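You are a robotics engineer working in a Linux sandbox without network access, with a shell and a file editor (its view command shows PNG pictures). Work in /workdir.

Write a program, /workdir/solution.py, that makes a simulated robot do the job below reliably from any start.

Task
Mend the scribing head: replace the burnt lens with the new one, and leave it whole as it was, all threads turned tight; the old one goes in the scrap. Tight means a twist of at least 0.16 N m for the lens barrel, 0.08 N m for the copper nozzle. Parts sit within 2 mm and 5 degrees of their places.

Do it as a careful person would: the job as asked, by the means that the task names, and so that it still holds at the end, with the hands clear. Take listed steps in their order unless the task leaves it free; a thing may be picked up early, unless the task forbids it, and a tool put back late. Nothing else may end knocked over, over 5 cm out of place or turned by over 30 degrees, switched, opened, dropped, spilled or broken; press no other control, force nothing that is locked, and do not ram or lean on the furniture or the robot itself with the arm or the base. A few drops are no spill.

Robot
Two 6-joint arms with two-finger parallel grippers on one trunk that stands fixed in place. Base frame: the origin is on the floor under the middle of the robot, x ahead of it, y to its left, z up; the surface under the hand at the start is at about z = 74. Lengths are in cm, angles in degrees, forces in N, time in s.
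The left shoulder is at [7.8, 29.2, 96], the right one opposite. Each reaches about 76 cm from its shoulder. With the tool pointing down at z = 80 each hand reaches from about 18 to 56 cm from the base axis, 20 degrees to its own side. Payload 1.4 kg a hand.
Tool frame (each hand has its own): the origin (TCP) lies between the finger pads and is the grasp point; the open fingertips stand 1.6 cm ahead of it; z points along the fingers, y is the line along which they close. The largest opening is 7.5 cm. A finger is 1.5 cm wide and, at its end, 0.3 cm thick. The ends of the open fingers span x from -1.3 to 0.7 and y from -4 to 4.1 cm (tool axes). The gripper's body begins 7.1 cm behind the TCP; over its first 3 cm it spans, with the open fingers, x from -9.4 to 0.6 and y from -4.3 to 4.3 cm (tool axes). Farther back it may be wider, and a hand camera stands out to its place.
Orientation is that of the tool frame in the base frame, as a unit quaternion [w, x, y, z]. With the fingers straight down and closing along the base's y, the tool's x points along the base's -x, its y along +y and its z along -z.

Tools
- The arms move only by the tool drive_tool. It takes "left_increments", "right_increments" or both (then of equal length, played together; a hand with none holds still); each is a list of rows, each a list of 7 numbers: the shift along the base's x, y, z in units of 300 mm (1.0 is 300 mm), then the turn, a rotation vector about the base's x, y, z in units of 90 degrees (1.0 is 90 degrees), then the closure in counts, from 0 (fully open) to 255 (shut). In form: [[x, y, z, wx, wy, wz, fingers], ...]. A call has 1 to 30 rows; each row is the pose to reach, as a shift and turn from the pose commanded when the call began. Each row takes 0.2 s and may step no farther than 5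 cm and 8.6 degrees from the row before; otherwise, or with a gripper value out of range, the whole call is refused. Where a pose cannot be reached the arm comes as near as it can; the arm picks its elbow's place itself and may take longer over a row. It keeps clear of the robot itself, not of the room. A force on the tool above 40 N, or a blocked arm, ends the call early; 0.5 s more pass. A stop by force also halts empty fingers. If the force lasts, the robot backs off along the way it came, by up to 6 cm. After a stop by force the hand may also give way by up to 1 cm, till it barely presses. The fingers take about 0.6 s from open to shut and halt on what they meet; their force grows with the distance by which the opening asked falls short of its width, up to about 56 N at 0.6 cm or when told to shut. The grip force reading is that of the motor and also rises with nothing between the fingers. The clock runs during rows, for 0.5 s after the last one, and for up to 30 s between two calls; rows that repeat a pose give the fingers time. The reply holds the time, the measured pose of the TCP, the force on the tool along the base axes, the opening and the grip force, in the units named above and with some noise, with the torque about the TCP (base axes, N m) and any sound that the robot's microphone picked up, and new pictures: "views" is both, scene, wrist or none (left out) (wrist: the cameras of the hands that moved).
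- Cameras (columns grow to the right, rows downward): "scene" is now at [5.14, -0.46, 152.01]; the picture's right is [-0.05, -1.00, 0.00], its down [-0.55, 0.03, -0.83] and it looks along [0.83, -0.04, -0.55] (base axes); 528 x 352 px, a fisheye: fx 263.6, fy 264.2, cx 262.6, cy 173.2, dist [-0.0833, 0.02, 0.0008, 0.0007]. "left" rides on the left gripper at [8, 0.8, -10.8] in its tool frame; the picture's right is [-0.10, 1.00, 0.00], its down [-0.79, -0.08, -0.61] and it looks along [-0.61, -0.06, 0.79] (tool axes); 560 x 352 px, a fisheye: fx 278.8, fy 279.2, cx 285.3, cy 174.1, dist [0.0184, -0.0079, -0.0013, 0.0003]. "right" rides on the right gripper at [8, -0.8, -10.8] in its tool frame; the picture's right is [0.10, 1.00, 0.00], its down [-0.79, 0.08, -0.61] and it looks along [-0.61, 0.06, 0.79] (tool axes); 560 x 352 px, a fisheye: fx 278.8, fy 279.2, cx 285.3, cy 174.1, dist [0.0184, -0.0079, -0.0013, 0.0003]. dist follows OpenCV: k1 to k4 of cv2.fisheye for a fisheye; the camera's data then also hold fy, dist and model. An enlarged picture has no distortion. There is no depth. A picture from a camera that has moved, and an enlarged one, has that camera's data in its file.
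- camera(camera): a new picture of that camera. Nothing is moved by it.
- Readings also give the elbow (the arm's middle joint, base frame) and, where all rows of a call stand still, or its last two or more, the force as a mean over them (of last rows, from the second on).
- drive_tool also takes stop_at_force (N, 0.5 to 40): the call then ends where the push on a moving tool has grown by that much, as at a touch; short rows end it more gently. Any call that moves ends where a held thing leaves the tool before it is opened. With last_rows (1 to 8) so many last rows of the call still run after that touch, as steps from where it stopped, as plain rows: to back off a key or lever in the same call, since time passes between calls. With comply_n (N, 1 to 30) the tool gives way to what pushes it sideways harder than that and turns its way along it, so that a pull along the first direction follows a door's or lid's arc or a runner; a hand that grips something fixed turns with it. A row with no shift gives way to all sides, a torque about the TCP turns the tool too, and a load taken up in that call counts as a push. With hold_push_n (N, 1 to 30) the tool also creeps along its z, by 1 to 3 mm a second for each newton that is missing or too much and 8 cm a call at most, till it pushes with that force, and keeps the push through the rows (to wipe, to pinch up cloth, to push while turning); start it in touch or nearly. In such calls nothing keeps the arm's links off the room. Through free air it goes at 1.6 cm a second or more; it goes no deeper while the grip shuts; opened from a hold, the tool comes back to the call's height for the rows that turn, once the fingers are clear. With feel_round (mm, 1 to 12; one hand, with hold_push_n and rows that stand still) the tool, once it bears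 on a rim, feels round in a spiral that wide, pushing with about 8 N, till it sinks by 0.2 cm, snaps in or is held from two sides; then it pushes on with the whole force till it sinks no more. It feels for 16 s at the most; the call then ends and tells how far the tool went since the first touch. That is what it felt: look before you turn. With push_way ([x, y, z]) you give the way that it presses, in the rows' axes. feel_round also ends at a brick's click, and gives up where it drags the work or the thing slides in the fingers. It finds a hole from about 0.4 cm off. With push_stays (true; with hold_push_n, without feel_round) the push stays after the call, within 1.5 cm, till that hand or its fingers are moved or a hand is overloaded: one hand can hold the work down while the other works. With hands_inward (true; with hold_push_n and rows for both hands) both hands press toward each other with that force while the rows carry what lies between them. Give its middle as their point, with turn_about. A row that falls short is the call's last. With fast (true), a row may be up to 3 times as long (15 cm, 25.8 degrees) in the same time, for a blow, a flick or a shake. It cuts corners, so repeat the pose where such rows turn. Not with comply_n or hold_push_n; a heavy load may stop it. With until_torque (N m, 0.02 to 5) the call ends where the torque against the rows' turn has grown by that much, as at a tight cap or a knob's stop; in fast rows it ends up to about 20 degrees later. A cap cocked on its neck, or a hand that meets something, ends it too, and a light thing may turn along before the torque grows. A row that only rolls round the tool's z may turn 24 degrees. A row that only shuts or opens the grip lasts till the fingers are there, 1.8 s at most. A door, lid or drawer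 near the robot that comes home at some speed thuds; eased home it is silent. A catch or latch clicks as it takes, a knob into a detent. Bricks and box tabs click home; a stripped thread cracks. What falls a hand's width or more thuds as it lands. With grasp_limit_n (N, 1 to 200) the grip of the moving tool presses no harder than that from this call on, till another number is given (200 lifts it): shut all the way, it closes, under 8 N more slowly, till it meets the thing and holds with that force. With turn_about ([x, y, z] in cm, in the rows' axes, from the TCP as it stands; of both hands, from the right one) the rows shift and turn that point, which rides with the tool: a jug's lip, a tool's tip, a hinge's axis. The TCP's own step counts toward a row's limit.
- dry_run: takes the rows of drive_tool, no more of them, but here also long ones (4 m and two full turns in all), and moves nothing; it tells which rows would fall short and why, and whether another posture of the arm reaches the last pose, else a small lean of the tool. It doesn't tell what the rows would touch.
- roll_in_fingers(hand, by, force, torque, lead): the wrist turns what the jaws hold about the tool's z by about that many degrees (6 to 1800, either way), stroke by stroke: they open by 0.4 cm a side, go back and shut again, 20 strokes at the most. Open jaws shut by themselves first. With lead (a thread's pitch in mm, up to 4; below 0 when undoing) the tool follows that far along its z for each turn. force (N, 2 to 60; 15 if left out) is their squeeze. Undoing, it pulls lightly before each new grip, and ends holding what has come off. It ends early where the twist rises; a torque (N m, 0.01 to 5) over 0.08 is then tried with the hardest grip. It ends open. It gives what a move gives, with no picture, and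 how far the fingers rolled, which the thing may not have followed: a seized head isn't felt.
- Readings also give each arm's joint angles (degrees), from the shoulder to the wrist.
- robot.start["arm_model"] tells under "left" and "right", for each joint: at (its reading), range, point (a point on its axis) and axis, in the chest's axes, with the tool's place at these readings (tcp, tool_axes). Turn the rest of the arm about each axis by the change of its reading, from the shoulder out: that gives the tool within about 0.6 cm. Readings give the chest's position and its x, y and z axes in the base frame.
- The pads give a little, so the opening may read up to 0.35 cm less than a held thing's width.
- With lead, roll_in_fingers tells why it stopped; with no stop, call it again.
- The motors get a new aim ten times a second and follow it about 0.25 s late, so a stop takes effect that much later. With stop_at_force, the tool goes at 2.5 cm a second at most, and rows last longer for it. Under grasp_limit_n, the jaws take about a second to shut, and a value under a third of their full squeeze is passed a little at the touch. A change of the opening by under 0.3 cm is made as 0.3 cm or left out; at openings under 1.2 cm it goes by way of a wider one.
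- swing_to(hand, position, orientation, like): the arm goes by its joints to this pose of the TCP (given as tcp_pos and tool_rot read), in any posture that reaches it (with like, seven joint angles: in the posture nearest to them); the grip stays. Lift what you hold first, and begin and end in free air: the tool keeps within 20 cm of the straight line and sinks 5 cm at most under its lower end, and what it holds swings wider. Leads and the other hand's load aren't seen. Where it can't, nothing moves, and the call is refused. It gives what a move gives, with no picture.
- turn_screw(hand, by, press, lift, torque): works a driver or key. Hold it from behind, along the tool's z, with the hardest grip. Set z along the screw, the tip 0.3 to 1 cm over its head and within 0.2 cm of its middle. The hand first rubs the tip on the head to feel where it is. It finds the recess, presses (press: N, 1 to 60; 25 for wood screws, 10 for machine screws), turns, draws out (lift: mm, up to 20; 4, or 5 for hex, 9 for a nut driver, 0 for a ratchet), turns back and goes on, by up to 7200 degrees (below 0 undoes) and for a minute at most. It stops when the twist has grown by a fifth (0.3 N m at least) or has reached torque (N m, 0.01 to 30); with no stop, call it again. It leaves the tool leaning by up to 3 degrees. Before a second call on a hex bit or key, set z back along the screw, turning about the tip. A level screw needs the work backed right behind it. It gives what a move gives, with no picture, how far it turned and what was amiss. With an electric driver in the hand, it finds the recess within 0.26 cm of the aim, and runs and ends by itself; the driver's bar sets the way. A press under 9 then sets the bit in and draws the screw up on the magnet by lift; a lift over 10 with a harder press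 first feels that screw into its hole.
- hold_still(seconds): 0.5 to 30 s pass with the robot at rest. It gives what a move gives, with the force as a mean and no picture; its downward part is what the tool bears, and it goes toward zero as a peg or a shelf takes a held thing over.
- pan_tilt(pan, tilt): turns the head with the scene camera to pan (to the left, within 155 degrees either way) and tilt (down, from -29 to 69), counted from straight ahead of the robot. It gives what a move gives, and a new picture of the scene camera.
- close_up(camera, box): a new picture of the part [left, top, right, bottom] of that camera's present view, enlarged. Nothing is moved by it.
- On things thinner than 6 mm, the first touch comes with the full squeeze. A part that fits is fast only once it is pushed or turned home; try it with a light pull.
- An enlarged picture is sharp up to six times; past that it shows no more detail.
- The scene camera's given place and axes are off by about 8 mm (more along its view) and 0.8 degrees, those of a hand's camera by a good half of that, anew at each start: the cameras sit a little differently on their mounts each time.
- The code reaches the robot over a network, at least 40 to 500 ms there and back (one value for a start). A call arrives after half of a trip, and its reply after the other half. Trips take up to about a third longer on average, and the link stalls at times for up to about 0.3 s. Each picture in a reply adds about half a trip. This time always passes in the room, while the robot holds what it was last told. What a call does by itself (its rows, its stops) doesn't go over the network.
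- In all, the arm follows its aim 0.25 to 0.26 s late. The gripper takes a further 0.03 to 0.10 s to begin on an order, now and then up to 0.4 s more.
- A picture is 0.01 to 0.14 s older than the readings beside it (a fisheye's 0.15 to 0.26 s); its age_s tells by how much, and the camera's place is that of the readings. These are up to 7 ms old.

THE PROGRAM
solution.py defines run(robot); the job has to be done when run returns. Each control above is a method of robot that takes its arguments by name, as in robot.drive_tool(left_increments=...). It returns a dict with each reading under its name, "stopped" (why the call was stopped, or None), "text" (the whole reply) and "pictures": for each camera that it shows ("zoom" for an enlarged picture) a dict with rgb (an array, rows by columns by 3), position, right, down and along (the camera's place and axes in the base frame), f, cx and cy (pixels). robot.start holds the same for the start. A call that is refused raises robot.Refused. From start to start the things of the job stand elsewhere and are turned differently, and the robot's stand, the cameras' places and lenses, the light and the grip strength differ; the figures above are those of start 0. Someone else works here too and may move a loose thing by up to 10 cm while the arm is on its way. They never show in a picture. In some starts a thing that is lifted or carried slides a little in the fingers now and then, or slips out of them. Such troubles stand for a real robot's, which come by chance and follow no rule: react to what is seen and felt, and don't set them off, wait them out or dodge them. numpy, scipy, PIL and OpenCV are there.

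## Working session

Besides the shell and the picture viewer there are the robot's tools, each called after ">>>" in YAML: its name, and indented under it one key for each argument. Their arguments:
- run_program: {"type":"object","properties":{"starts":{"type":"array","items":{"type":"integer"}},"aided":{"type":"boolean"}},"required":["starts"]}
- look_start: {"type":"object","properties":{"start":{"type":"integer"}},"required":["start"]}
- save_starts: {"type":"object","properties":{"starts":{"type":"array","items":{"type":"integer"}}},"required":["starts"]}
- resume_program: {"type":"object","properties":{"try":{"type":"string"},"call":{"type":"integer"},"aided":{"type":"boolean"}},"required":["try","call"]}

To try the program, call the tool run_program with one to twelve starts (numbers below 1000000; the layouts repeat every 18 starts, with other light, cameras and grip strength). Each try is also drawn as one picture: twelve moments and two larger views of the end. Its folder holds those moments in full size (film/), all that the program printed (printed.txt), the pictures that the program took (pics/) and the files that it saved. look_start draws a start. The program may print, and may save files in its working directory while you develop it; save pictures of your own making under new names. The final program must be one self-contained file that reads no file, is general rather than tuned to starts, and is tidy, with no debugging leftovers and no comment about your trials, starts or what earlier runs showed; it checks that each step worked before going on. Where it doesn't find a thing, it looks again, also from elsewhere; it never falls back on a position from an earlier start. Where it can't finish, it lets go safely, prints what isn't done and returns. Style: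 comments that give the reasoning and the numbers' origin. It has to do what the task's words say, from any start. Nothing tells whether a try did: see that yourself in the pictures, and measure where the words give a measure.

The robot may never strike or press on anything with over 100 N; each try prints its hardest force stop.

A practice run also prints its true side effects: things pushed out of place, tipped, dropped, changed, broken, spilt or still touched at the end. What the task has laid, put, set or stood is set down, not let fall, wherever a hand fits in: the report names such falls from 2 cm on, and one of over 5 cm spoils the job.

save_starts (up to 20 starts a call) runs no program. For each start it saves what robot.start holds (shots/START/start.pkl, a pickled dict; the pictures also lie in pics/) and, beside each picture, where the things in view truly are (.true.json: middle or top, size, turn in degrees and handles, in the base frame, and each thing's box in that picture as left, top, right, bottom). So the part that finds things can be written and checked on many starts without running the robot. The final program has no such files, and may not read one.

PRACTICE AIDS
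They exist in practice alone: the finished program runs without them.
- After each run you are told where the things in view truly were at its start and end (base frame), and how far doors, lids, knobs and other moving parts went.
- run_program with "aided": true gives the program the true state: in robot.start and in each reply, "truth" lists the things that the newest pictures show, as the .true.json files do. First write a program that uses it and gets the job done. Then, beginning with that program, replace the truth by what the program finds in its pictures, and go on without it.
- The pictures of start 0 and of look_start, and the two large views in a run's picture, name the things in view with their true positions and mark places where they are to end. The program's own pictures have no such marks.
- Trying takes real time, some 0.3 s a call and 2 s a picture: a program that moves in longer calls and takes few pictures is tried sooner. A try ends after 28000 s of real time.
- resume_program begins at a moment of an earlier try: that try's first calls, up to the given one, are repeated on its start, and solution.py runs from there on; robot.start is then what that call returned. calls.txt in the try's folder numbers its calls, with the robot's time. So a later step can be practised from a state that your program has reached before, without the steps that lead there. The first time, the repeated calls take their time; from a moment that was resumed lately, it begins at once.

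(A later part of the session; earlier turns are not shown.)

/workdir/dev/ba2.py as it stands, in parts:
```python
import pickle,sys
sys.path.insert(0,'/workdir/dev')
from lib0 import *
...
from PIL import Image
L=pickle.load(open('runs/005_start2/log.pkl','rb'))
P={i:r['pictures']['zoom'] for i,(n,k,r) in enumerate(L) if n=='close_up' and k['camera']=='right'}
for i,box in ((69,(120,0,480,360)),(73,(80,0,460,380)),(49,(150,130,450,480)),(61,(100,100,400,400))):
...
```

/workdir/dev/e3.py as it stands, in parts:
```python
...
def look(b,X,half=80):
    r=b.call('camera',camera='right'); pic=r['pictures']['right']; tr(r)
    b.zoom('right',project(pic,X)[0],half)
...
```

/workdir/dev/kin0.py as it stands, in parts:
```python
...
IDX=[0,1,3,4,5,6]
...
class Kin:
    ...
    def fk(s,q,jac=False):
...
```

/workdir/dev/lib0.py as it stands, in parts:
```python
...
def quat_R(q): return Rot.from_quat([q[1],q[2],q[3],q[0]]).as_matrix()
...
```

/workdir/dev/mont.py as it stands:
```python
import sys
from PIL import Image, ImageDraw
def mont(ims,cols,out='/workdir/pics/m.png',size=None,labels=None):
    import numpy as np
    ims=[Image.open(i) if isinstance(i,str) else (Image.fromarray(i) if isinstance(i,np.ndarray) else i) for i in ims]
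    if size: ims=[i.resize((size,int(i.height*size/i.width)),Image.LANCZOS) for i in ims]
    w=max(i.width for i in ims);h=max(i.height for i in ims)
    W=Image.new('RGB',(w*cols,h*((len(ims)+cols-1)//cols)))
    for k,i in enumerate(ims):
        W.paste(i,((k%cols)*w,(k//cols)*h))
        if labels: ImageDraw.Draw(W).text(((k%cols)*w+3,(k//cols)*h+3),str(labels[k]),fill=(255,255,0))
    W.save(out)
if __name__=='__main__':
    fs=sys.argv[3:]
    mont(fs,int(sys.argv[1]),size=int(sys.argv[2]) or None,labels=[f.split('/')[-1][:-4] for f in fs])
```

View /workdir/pics/m.png

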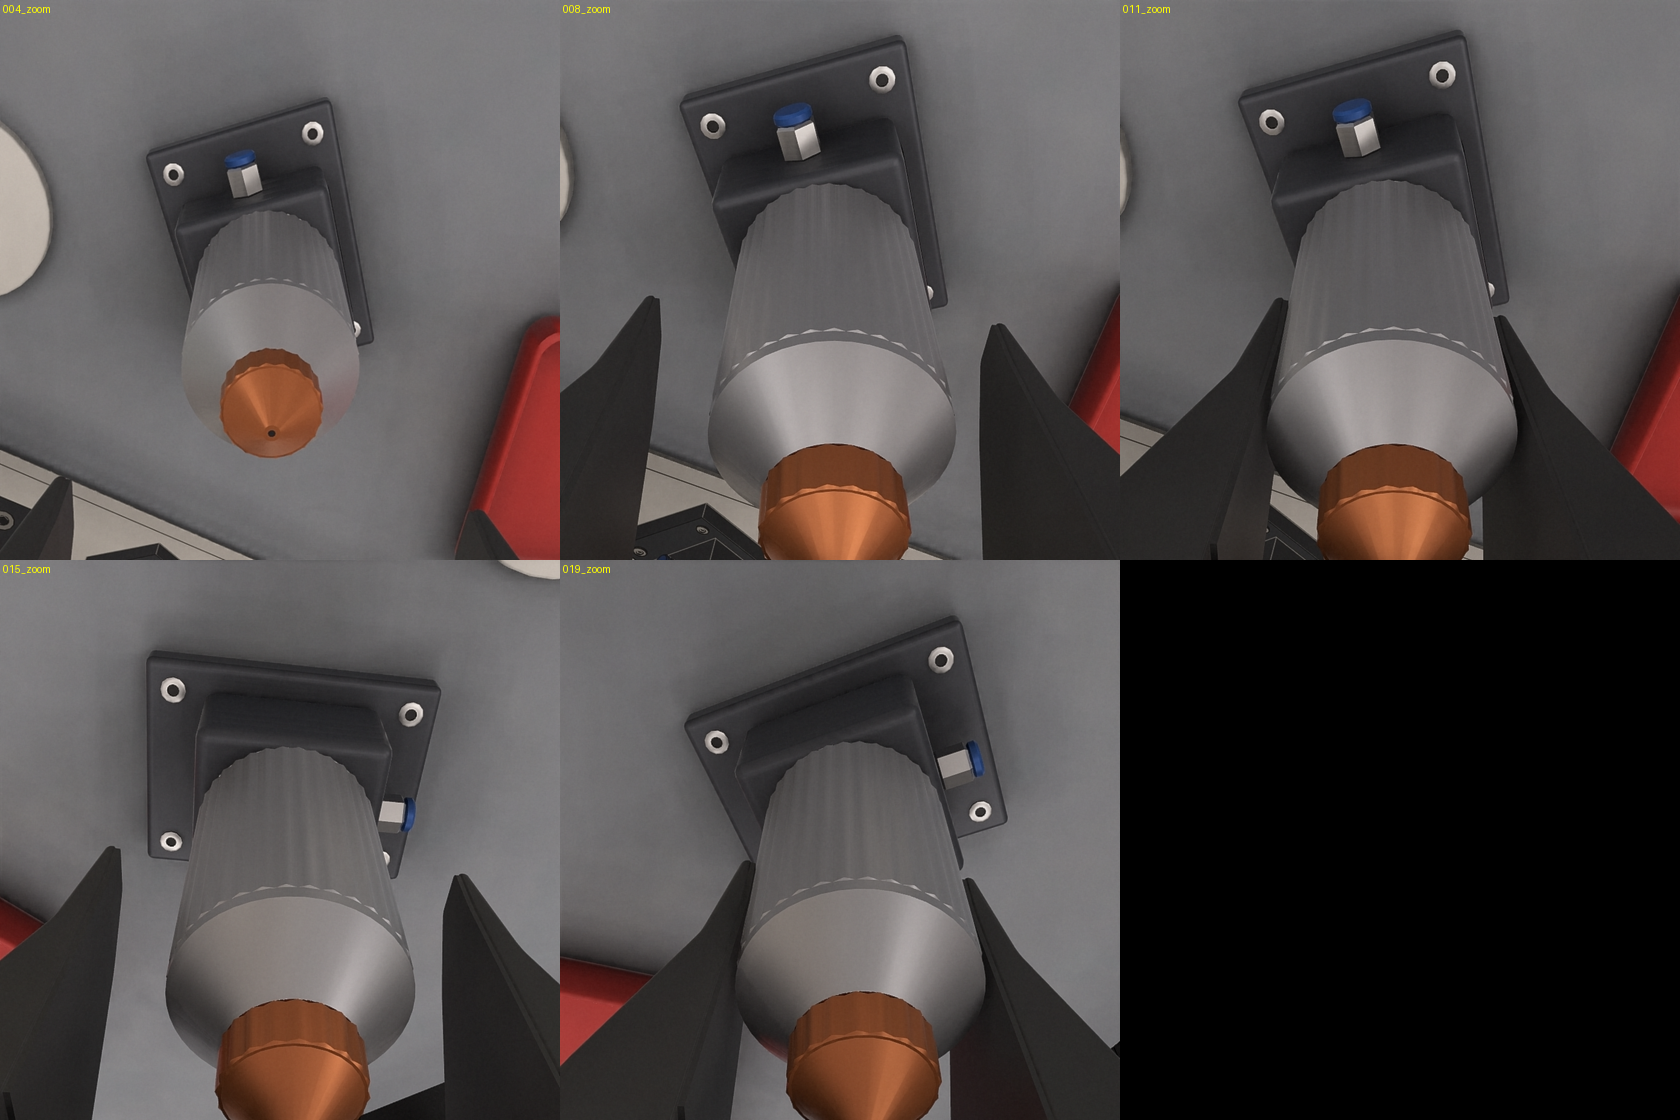

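View /workdir/runs/006_start2/film.png

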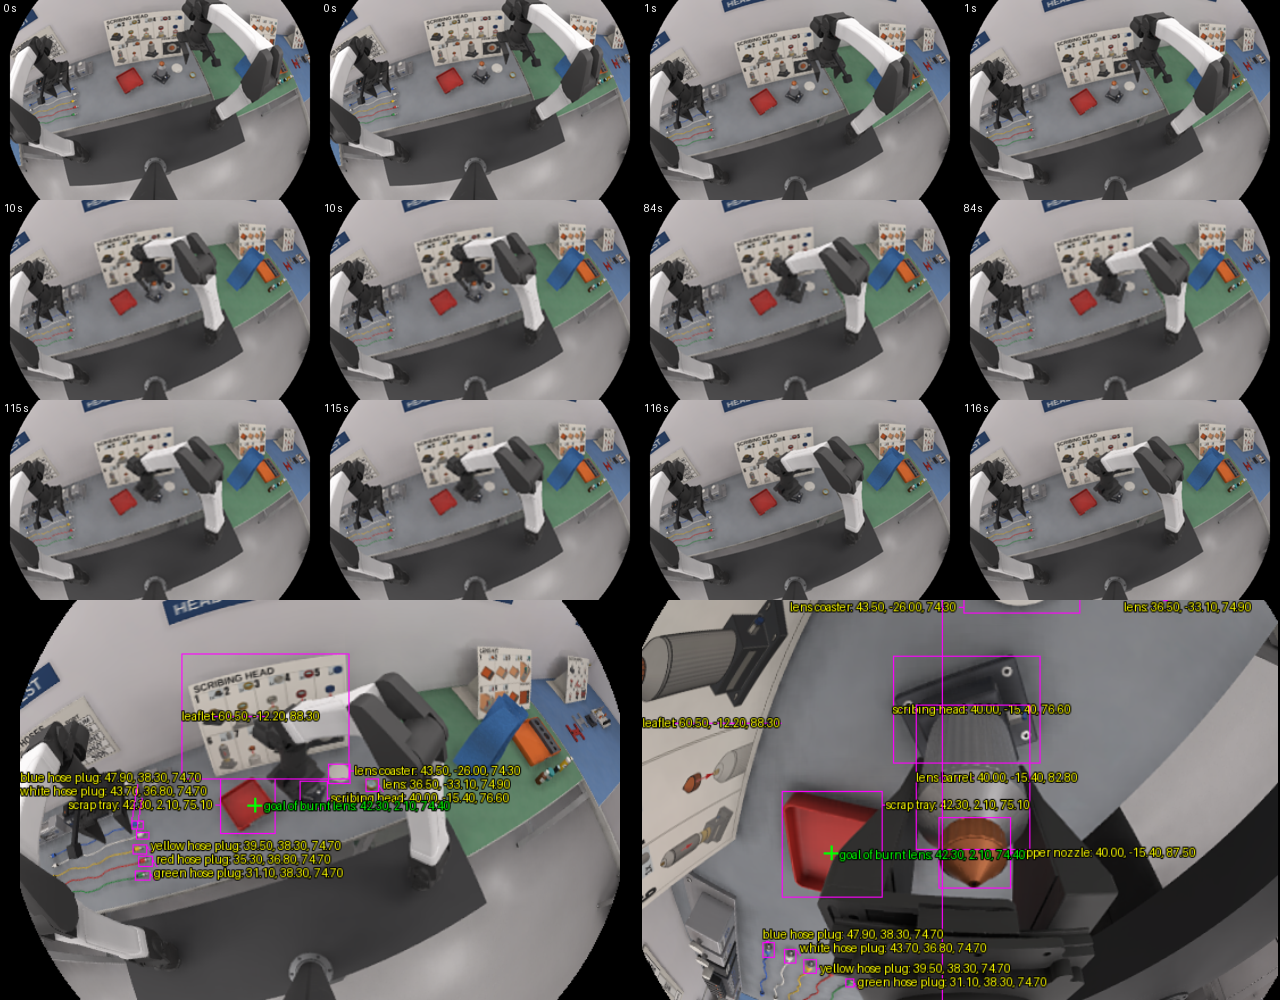

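```bash
cd /workdir; cat > dev/vis0.py <<'EOF'
import numpy as np, cv2
from scipy.spatial.transform import Rotation
from scipy import ndimage
UP=np.array([0,0,1.])
def unit(v):
    v=np.asarray(v,float); return v/np.maximum(np.linalg.norm(v,axis=-1,keepdims=True),1e-12)
def rot(v): return cv2.Rodrigues(np.radians(np.asarray(v,float)))[0]
def rotvec(R): return Rotation.from_matrix(R[:3,:3]).as_rotvec(degrees=True)
def pose(p=(0,0,0),R=None):
    T=np.eye(4); T[:3,3]=p
    if R is not None: T[:3,:3]=R
    return T
def inv(T): return pose(-T[:3,:3].T@T[:3,3],T[:3,:3].T)
def apply(T,P): return np.asarray(P,float)@T[:3,:3].T+T[:3,3]
def nudge(T,d): return pose(T[:3,3]+d[:3],rot(d[3:])@T[:3,:3])
def gap(A,B): return np.r_[A[:3,3]-B[:3,3],rotvec(A[:3,:3]@B[:3,:3].T)]
CH={'dark':(-1/3,-1/3,-1/3),'light':(1/3,1/3,1/3),'copper':(1,-.3,-.7),'brass':(.6,.4,-1),'red':(1,-.5,-.5),'blue':(-1,0,1),'white':(0,.3,.7)}
class View:
    def __init__(s,pic):
        s.pic=pic; s.rgb=pic['rgb']; s.h,s.w=s.rgb.shape[:2]
        s.T=pose(pic['position'],Rotation.from_matrix(np.array([pic['right'],pic['down'],pic['along']]).T).as_matrix())
        s.f=np.array([pic['f'],pic.get('fy',pic['f'])]); s.c=np.array([pic['cx'],pic['cy']]); s.k=pic.get('dist')
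        px=s.rgb[::4,::4].reshape(-1,3).astype(np.float32)
        grey=px[(np.ptp(px,axis=1)<0.25*px.max(1))&(px.mean(1)>60)]
        s.img=s.rgb.astype(np.float32)/np.median(grey,axis=0)
        s.cache={}
    def pix(s,P):
        c=apply(inv(s.T),np.atleast_2d(P))
        if s.k is None: return c[:,:2]/np.maximum(c[:,2:],1e-3)*s.f+s.c
        r=np.hypot(c[:,0],c[:,1]); th=np.arctan2(r,c[:,2])
        d=th*np.polyval(np.r_[s.k[::-1],1],th**2)/np.maximum(r,1e-9)
        return c[:,:2]*d[:,None]*s.f+s.c
    def chan(s,name,blur):
        if (name,blur) not in s.cache:
            s.cache[name,blur]=cv2.GaussianBlur(s.img@np.float32(CH[name]),(0,0),blur)
        return s.cache[name,blur]
def sample(img,uv):
    uv=uv.astype(np.float32); sh=uv.shape[:-1]
    return ndimage.map_coordinates(img,[uv[...,1].ravel(),uv[...,0].ravel()],order=1,mode='nearest').reshape(sh)
def circle(r,z,n,c=(0,0),a0=0,a1=2*np.pi):
    a=a0+(np.arange(n)+.5)/n*(a1-a0); o=np.c_[np.cos(a),np.sin(a),0*a]
    return o*r+[c[0],c[1],z],np.c_[-o[:,1],o[:,0],0*a],o
EOF
cat > dev/ba3.py <<'EOF'
import pickle,sys
sys.path.insert(0,'/workdir/dev')
from vis0 import *
from mont import mont
from scipy.optimize import least_squares
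L=pickle.load(open('runs/005_start2/log.pkl','rb'))
Z=[(i,View(r['pictures']['zoom'])) for i,(n,k,r) in enumerate(L) if n=='close_up' and k['camera']=='right'][15:]
G=dict(a=4.2,b=3.2,hp=0.9,r=0.12,zb=0.0,wa=3.4,wb=2.4,wh=1.0,wi=0.14,wo=0.33,wh2=0.95,bk=2.55,bh=4.3,br=0.15,rb=2.3,zbb=4.3,rn=1.2,zn0=12.5,zn1=13.5,tip=14.5,rc=2.27,zc=11.0)
def rounded(eye,p0,p1,out,r,n):
    t=unit(np.subtract(p1,p0)); P=p0+np.linspace(0.08,0.92,n)[:,None]*np.subtract(p1,p0)
    o=unit(np.cross(t,P-eye)); o*=np.sign(o@out)[:,None]
    return P+r*o,np.tile(t,(n,1)),o
def model(eye,g):
    out=[]
    r=g['r']; half=np.array([g['a']-r,g['b']-r,0])
    for n in ((1,0,0),(-1,0,0),(0,1,0),(0,-1,0)):
        n=np.array(n,float); t=np.cross(UP,n); m=n*half
        near=(eye-m)@n>0
        z=g['zb']+r if near else g['hp']-r
        out.append(('plate','dark',*rounded(eye,m-t*half+z*UP,m+t*half+z*UP,n,r,24)))
        m=n*(g['bk']-g['br']); tt=t*(g['bk']-g['br'])
        if (eye-m)@n<0: out.append(('block','dark',*rounded(eye,m-tt+(g['bh']-g['br'])*UP,m+tt+(g['bh']-g['br'])*UP,n,g['br'],20)))
    for sx in(1,-1):
        for sy in(1,-1):
            c=(sx*g['wa'],sy*g['wb'])
            out.append(('wash','dark',*circle(g['wi'],g['wh'],8,c)))
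            out.append(('wash','light',*circle(g['wo'],g['wh2'],12,c)))
    az=np.arctan2(eye[1],eye[0]); d=np.hypot(*eye[:2])
    h=np.arccos(g['rb']/d); out.append(('bfoot','light',*circle(g['rb'],g['zbb'],30,a0=az-h*.9,a1=az+h*.9)))
    out.append(('cone','dark',)+tuple(x*s for x,s in zip(circle(g['rc'],g['zc'],20,a0=az-.8,a1=az+.8),(1,1,-1))))
    h=np.arccos(g['rn']/d); out.append(('noz','copper',*circle(g['rn'],g['zn0'],24,a0=az-h,a1=az+h)))
    if eye[2]-g['tip']>1.1*d: out.append(('noz','copper',*circle(g['rn'],g['zn1'],24,a0=az+h,a1=az+2*np.pi-h)))
    out.append(('bore','dark',*circle(0.075,g['tip'],8)))
    return out
def hull(v,T,P):
    m=np.zeros((v.h,v.w),np.uint8); cv2.fillConvexPoly(m,cv2.convexHull(v.pix(apply(T,P)).astype(np.int32)),1); return cv2.dilate(m,np.ones((9,9)))>0
def boxpts(a,b,z0,z1): return np.array([[x*a,y*b,z] for x in(1,-1) for y in(1,-1) for z in(z0,z1)])
def match(v,T,g,rad):
    eye=apply(inv(T),v.T[:3,3]); res=[]
    bar=hull(v,T,np.r_[circle(2.35,4.3,24)[0],circle(2.35,11,24)[0],circle(1.25,13.5,24)[0]])
    blk=hull(v,T,boxpts(g['bk'],g['bk'],0.9,4.3)); pl=hull(v,T,boxpts(4.2,3.2,0,0.9))
    for j,(tag,ch,P,Tn,O) in enumerate(model(eye,g)):
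        uv=v.pix(apply(T,P)); t=unit(v.pix(apply(T,P+.01*Tn))-uv); n=np.c_[t[:,1],-t[:,0]]
        n*=np.sign(((v.pix(apply(T,P+.01*O))-uv)*n).sum(1))[:,None]
        ok=(uv>3).all(1)&(uv<[v.w-4,v.h-4]).all(1)
        ij=np.clip(uv,0,[v.w-1,v.h-1]).astype(int)
        if tag in('plate','wash'): ok&=~(bar|blk)[ij[:,1],ij[:,0]]
        if tag=='block': ok&=~(bar|pl)[ij[:,1],ij[:,0]]
        s=np.arange(-rad-1,rad+1.01,.5)
        pr=sample(v.chan(ch,0.8),uv[:,None]+s[None,:,None]*n[:,None]); gr=(pr[:,:-2]-pr[:,2:])
        k=gr[:,1:-1].argmax(1)+1; i=np.arange(len(k)); a,b,c=gr[i,k-1],gr[i,k],gr[i,k+1]
        ok&=(b>0.03)&(b>=a)&(b>=c)
        d=s[k+1]+.25*(a-c)/np.minimum(a+c-2*b,-1e-6)
        res.append((ok,uv+d[:,None]*n,n))
    return eye,res
def resid(v,T,g,eye,m):
    o=[]
    for (tag,ch,P,Tn,O),(ok,q,n) in zip(model(eye,g),m):
        o.append((((v.pix(apply(T,P))-q)*n).sum(1))[ok])
    return np.concatenate(o)
init={29:[-1.36,0.24,0.51,1.23,-2.11,-4.07],33:[-0.91,0.65,0.7,1.6,-2.75,-3.76],37:[-0.38,0.52,1.31,1.54,-3.6,-3.8],41:[-1.35,0.27,0.46,1.24,-2.12,-4.11],45:[-1.45,-0.29,0.73,0.82,-2.19,-3.94],49:[-1.08,-0.7,1.33,0.61,-2.77,-4.04],53:[-1.45,-0.17,0.71,0.89,-2.21,-3.7],57:[-1.4,0.37,0.48,1.25,-2.12,-3.8],65:[-1.14,0.33,0.61,1.14,-1.81,-3.89],69:[-1.1,0.33,0.61,1.14,-1.81,-3.89],73:[-1.1,0.33,0.61,1.14,-1.81,-3.89]}
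H=pose([40.4,-15.5,74],rot([0,0,-141]))
Z=[z for z in Z if z[0] in init]
Ts=[v.T@inv(nudge(v.T,np.array(init[i])))@H for i,v in Z]
for j,(i,v) in enumerate(Z):
    for rad in (30,20,12,8,5,4) if i>65 else (6,4):
        eye,m=match(v,Ts[j],G,rad)
        r=least_squares(lambda d:np.r_[resid(v,nudge(Ts[j],d),G,eye,m),d*rad*.2],np.zeros(6),loss='cauchy',f_scale=rad/5); Ts[j]=nudge(Ts[j],r.x)
keys=[k for k in G if k not in('a','tip','r','br')]
for it in range(3):
    M=[match(v,T,G,5 if it==0 else 3) for (i,v),T in zip(Z,Ts)]
    def f(x):
        g=dict(G); g.update({k:G[k]+x[j] for j,k in enumerate(keys)}); d=x[len(keys):].reshape(-1,6)
        return np.concatenate([resid(v,nudge(T,dd),g,*m) for (i,v),T,m,dd in zip(Z,Ts,M,d)]+[x[:len(keys)]*2])
    r=least_squares(f,np.zeros(len(keys)+6*len(Z)),loss='cauchy',f_scale=.5,max_nfev=8)
    G.update({k:G[k]+r.x[j] for j,k in enumerate(keys)}); Ts=[nudge(T,d) for T,d in zip(Ts,r.x[len(keys):].reshape(-1,6))]
    print({k:round(float(v),3) for k,v in G.items()},np.median(np.abs(r.fun)))
ims=[]
for (i,v),T in zip(Z,Ts):
    eye,m=match(v,T,G,3); im=v.rgb.copy()
    for (tag,ch,P,Tn,O),(ok,q,n) in zip(model(eye,G),m):
        for u,o in zip(v.pix(apply(T,P)),ok): cv2.circle(im,tuple(np.round(u).astype(int)),1,(0,255,0) if o else (255,0,0),-1)
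    ims.append(im); print(i,np.round(gap(H@inv(T)@v.T,v.T),2))
mont([ims[k] for k in(0,1,5,8,9,10)],3)
pickle.dump([(i,T,v.T,L[i-2][2]) for (i,v),T in zip(Z,Ts)],open('dev/ba3.pkl','wb'))
EOF
time python3 dev/ba3.py
```

```text
{'a': 4.2, 'b': 3.198, 'hp': 0.863, 'r': 0.12, 'zb': 0.005, 'wa': 3.406, 'wb': 2.406, 'wh': 1.032, 'wi': 0.164, 'wo': 0.34, 'wh2': 1.003, 'bk': 2.547, 'bh': 4.299, 'br': 0.15, 'rb': 2.314, 'zbb': 4.256, 'rn': 1.213, 'zn0': 12.502, 'zn1': 13.459, 'tip': 14.5, 'rc': 2.282, 'zc': 11.05} 0.21978357048907993
{'a': 4.2, 'b': 3.197, 'hp': 0.842, 'r': 0.12, 'zb': -0.041, 'wa': 3.407, 'wb': 2.406, 'wh': 1.019, 'wi': 0.164, 'wo': 0.341, 'wh2': 0.989, 'bk': 2.547, 'bh': 4.299, 'br': 0.15, 'rb': 2.321, 'zbb': 4.294, 'rn': 1.216, 'zn0': 12.524, 'zn1': 13.452, 'tip': 14.5, 'rc': 2.314, 'zc': 11.169} 0.17681758302973388
{'a': 4.2, 'b': 3.196, 'hp': 0.837, 'r': 0.12, 'zb': -0.042, 'wa': 3.407, 'wb': 2.406, 'wh': 1.017, 'wi': 0.164, 'wo': 0.341, 'wh2': 0.988, 'bk': 2.547, 'bh': 4.299, 'br': 0.15, 'rb': 2.322, 'zbb': 4.296, 'rn': 1.215, 'zn0': 12.522, 'zn1': 13.454, 'tip': 14.5, 'rc': 2.315, 'zc': 11.176} 0.17419731710913833
29 [-1.5   0.18  0.63  1.33 -2.3  -4.06]
33 [-1.02  0.7   0.79  1.53 -2.9  -3.75]
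37 [-0.41  0.6   1.39  1.45 -3.65 -3.8 ]
41 [-1.48  0.21  0.58  1.33 -2.3  -4.11]
45 [-1.52 -0.36  0.83  0.89 -2.26 -4.11]
49 [-1.04 -0.76  1.38  0.71 -2.7  -4.02]
53 [-1.53 -0.26  0.83  0.98 -2.3  -3.9 ]
57 [-1.54  0.31  0.6   1.35 -2.3  -3.78]
65 [-1.44  0.19  0.68  1.39 -2.24 -3.86]
69 [-1.45  0.13  0.79  1.35 -2.05 -3.63]
73 [-1.68 -0.39  0.91  3.35 -0.68 -2.21]
real	1m16.488s
user	1m17.181s
sys	0m1.056s
```

View /workdir/pics/m.png

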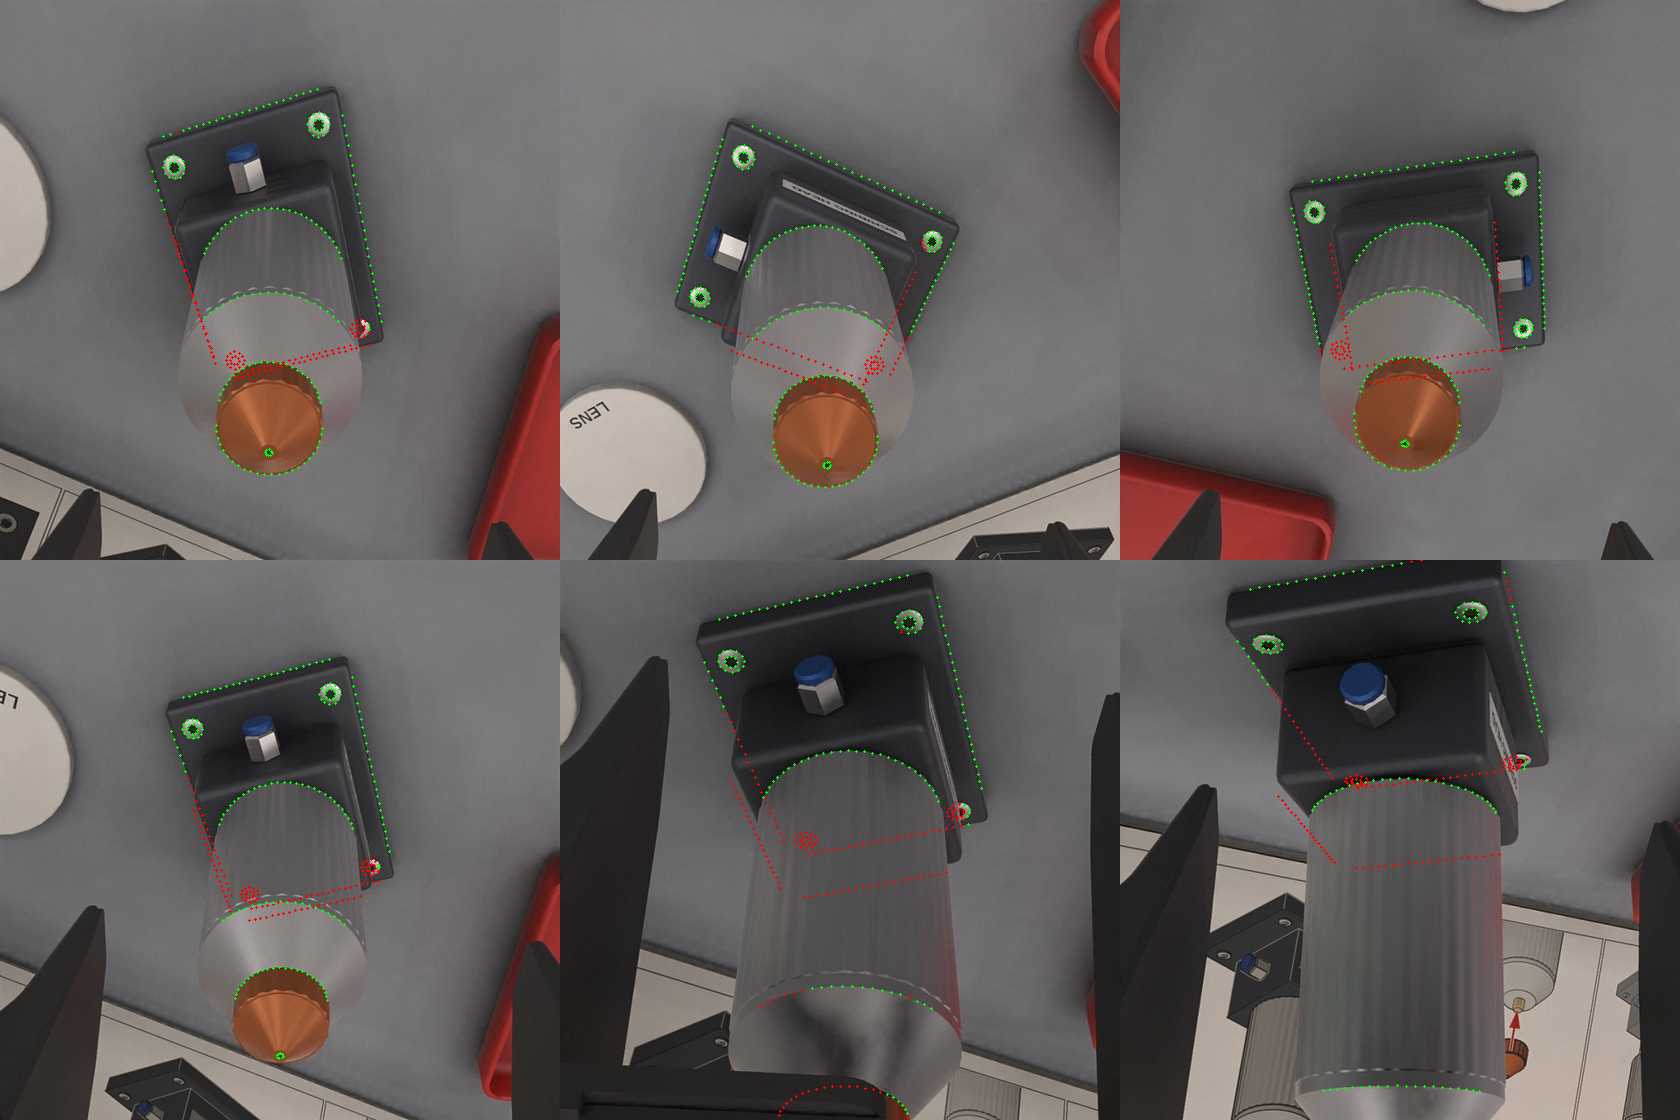

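```bash
cd /workdir; cat > dev/cal1.py <<'EOF'
import pickle,sys
sys.path.insert(0,'/workdir/dev')
from vis0 import *
from kin0 import Kin,IDX,quat_R
from scipy.optimize import least_squares
np.set_printoptions(suppress=True,linewidth=160)
L=pickle.load(open('runs/005_start2/log.pkl','rb'))
D=pickle.load(open('dev/ba3.pkl','rb')); k=Kin(L[0][2],'right')
H=pose([40.4,-15.5,74],rot([0,0,-141]))
def grav(q):
    p,R,J,P=k.fk(q,True); A=J[3:].T
    ms=[(1,1.4,(P[1]+P[2])/2),(2,1.0,(P[2]+P[3])/2),(3,.45,(P[3]+P[4])/2),(4,.4,P[5]),(5,.7,p+R@[-4,0,-8])]
    return np.array([sum(A[j]@np.cross((c-P[j])/100,[0,0,-9.8*m]) for l,m,c in ms if l>=j) for j in range(6)])
def f(x,use,show=False):
    o=[]
    for i,T,C,r in D:
        q=np.array(r['right_joint angles'])[IDX]; Tr=pose(r['right_tcp_pos'],quat_R(r['right_tool_rot']))
        p0,R0=k.fk(q); p1,R1=k.fk(q+x[:6]+use*x[6:12]*grav(q))
        Tt=pose(p1,R1)@inv(pose(p0,R0))@Tr
        M=inv(Tr)@C; M=nudge(M,x[12:18])
        Ht=nudge(H,np.r_[x[18:21],0,0,x[21]])
        pred=Tt@M; meas=Ht@inv(T)@C
        e=gap(meas@inv(M),pred@inv(M))
        if show: print(i,np.round(e,2),np.round(grav(q),1))
        o+=list(e/[.03,.03,.03,.1,.1,.15])
    return np.r_[o,x[:6]/3,x[6:12]/.5,x[12:15]/.6,x[15:18]/.5,x[18:21]/.04,x[21]/.4]
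for use in (0,1):
    r=least_squares(f,np.zeros(22),args=(use,)); print(np.round(r.x,2),r.cost); f(r.x,use,True)
    print('sd',np.round(np.sqrt(np.diag(np.linalg.inv(r.jac.T@r.jac))),2))
EOF
python3 dev/cal1.py
```

```text
[ 0.49 -2.13  2.96 -3.95  0.3   4.92  0.   -0.   -0.   -0.   -0.    0.    0.47 -0.37 -1.16 -0.48  0.62  0.17  0.43  0.19 -0.11 -0.77] 338.91471500276015
29 [-0.08 -0.16 -0.11 -0.02 -0.12 -0.23] [ 0.   9.8  5.1  0.1 -0.   0. ]
33 [-0.05 -0.02 -0.06 -0.03 -0.15  0.07] [0.  9.3 5.1 0.1 0.  0. ]
37 [ 0.04  0.01  0.13 -0.   -0.2   0.02] [ 0.   8.2  5.1  0.1  0.  -0. ]
41 [-0.05 -0.13 -0.16 -0.02 -0.11 -0.29] [ 0.   9.7  5.1  0.1 -0.   0. ]
45 [-0.06 -0.05 -0.11 -0.03 -0.08 -0.28] [ 0.   9.4  5.1  0.1 -0.  -0. ]
49 [ 0.    0.06  0.02  0.06 -0.05 -0.16] [ 0.   8.3  5.1  0.1 -0.  -0. ]
53 [-0.08  0.08 -0.1   0.03 -0.12 -0.06] [ 0.   9.4  5.1  0.1 -0.   0. ]
57 [-0.12  0.03 -0.14  0.01 -0.13  0.04] [ 0.   9.7  5.1  0.1  0.  -0. ]
65 [ 0.04  0.05  0.13  0.02 -0.06 -0.03] [ 0.   8.   5.1  0.1 -0.   0. ]
69 [ 0.05  0.08  0.12 -0.01  0.14  0.19] [ 0.   7.9  4.5  0.1 -0.   0. ]
73 [ 0.07 -0.06  0.36 -0.25  0.5   0.78] [ 0.   5.3  4.6  0.9 -0.   0. ]
sd [0.07 0.1  0.12 0.08 0.04 0.5  0.5  0.5  0.5  0.5  0.5  0.5  0.02 0.11 0.04 0.04 0.04 0.48 0.03 0.04 0.04 0.14]
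[ 0.51 -6.29  3.95 -3.32  0.3   4.92  0.    0.36 -0.16  1.72  0.34 -0.    0.47 -0.37 -0.71 -0.47  0.55  0.18  0.17  0.08 -0.05 -0.77] 172.4014430235367
29 [-0.05 -0.14  0.03  0.09 -0.31 -0.23] [ 0.   9.8  5.1  0.1 -0.   0. ]
33 [-0.01 -0.02 -0.01  0.06 -0.2   0.07] [0.  9.3 5.1 0.1 0.  0. ]
37 [ 0.1   0.01 -0.   -0.    0.02  0.02] [ 0.   8.2  5.1  0.1  0.  -0. ]
41 [-0.02 -0.12 -0.03  0.08 -0.3  -0.28] [ 0.   9.7  5.1  0.1 -0.   0. ]
45 [-0.04 -0.03 -0.04 -0.02 -0.16 -0.28] [ 0.   9.4  5.1  0.1 -0.  -0. ]
49 [ 0.04  0.09 -0.08 -0.11  0.1  -0.17] [ 0.   8.3  5.1  0.1 -0.  -0. ]
53 [-0.06  0.1  -0.03  0.04 -0.22 -0.07] [ 0.   9.4  5.1  0.1 -0.   0. ]
57 [-0.1   0.04 -0.    0.11 -0.32  0.04] [ 0.   9.7  5.1  0.1  0.  -0. ]
65 [ 0.05  0.06  0.01 -0.12  0.3  -0.03] [ 0.   8.   5.1  0.1 -0.   0. ]
69 [-0.05  0.04  0.03 -0.13  0.44  0.19] [ 0.   7.9  4.5  0.1 -0.   0. ]
73 [ 0.05 -0.07  0.16 -0.19  0.4   0.79] [ 0.   5.3  4.6  0.9 -0.   0. ]
sd [0.07 0.28 0.42 0.12 0.04 0.5  0.5  0.02 0.09 0.15 0.49 0.5  0.02 0.11 0.07 0.04 0.05 0.48 0.04 0.04 0.04 0.14]
```

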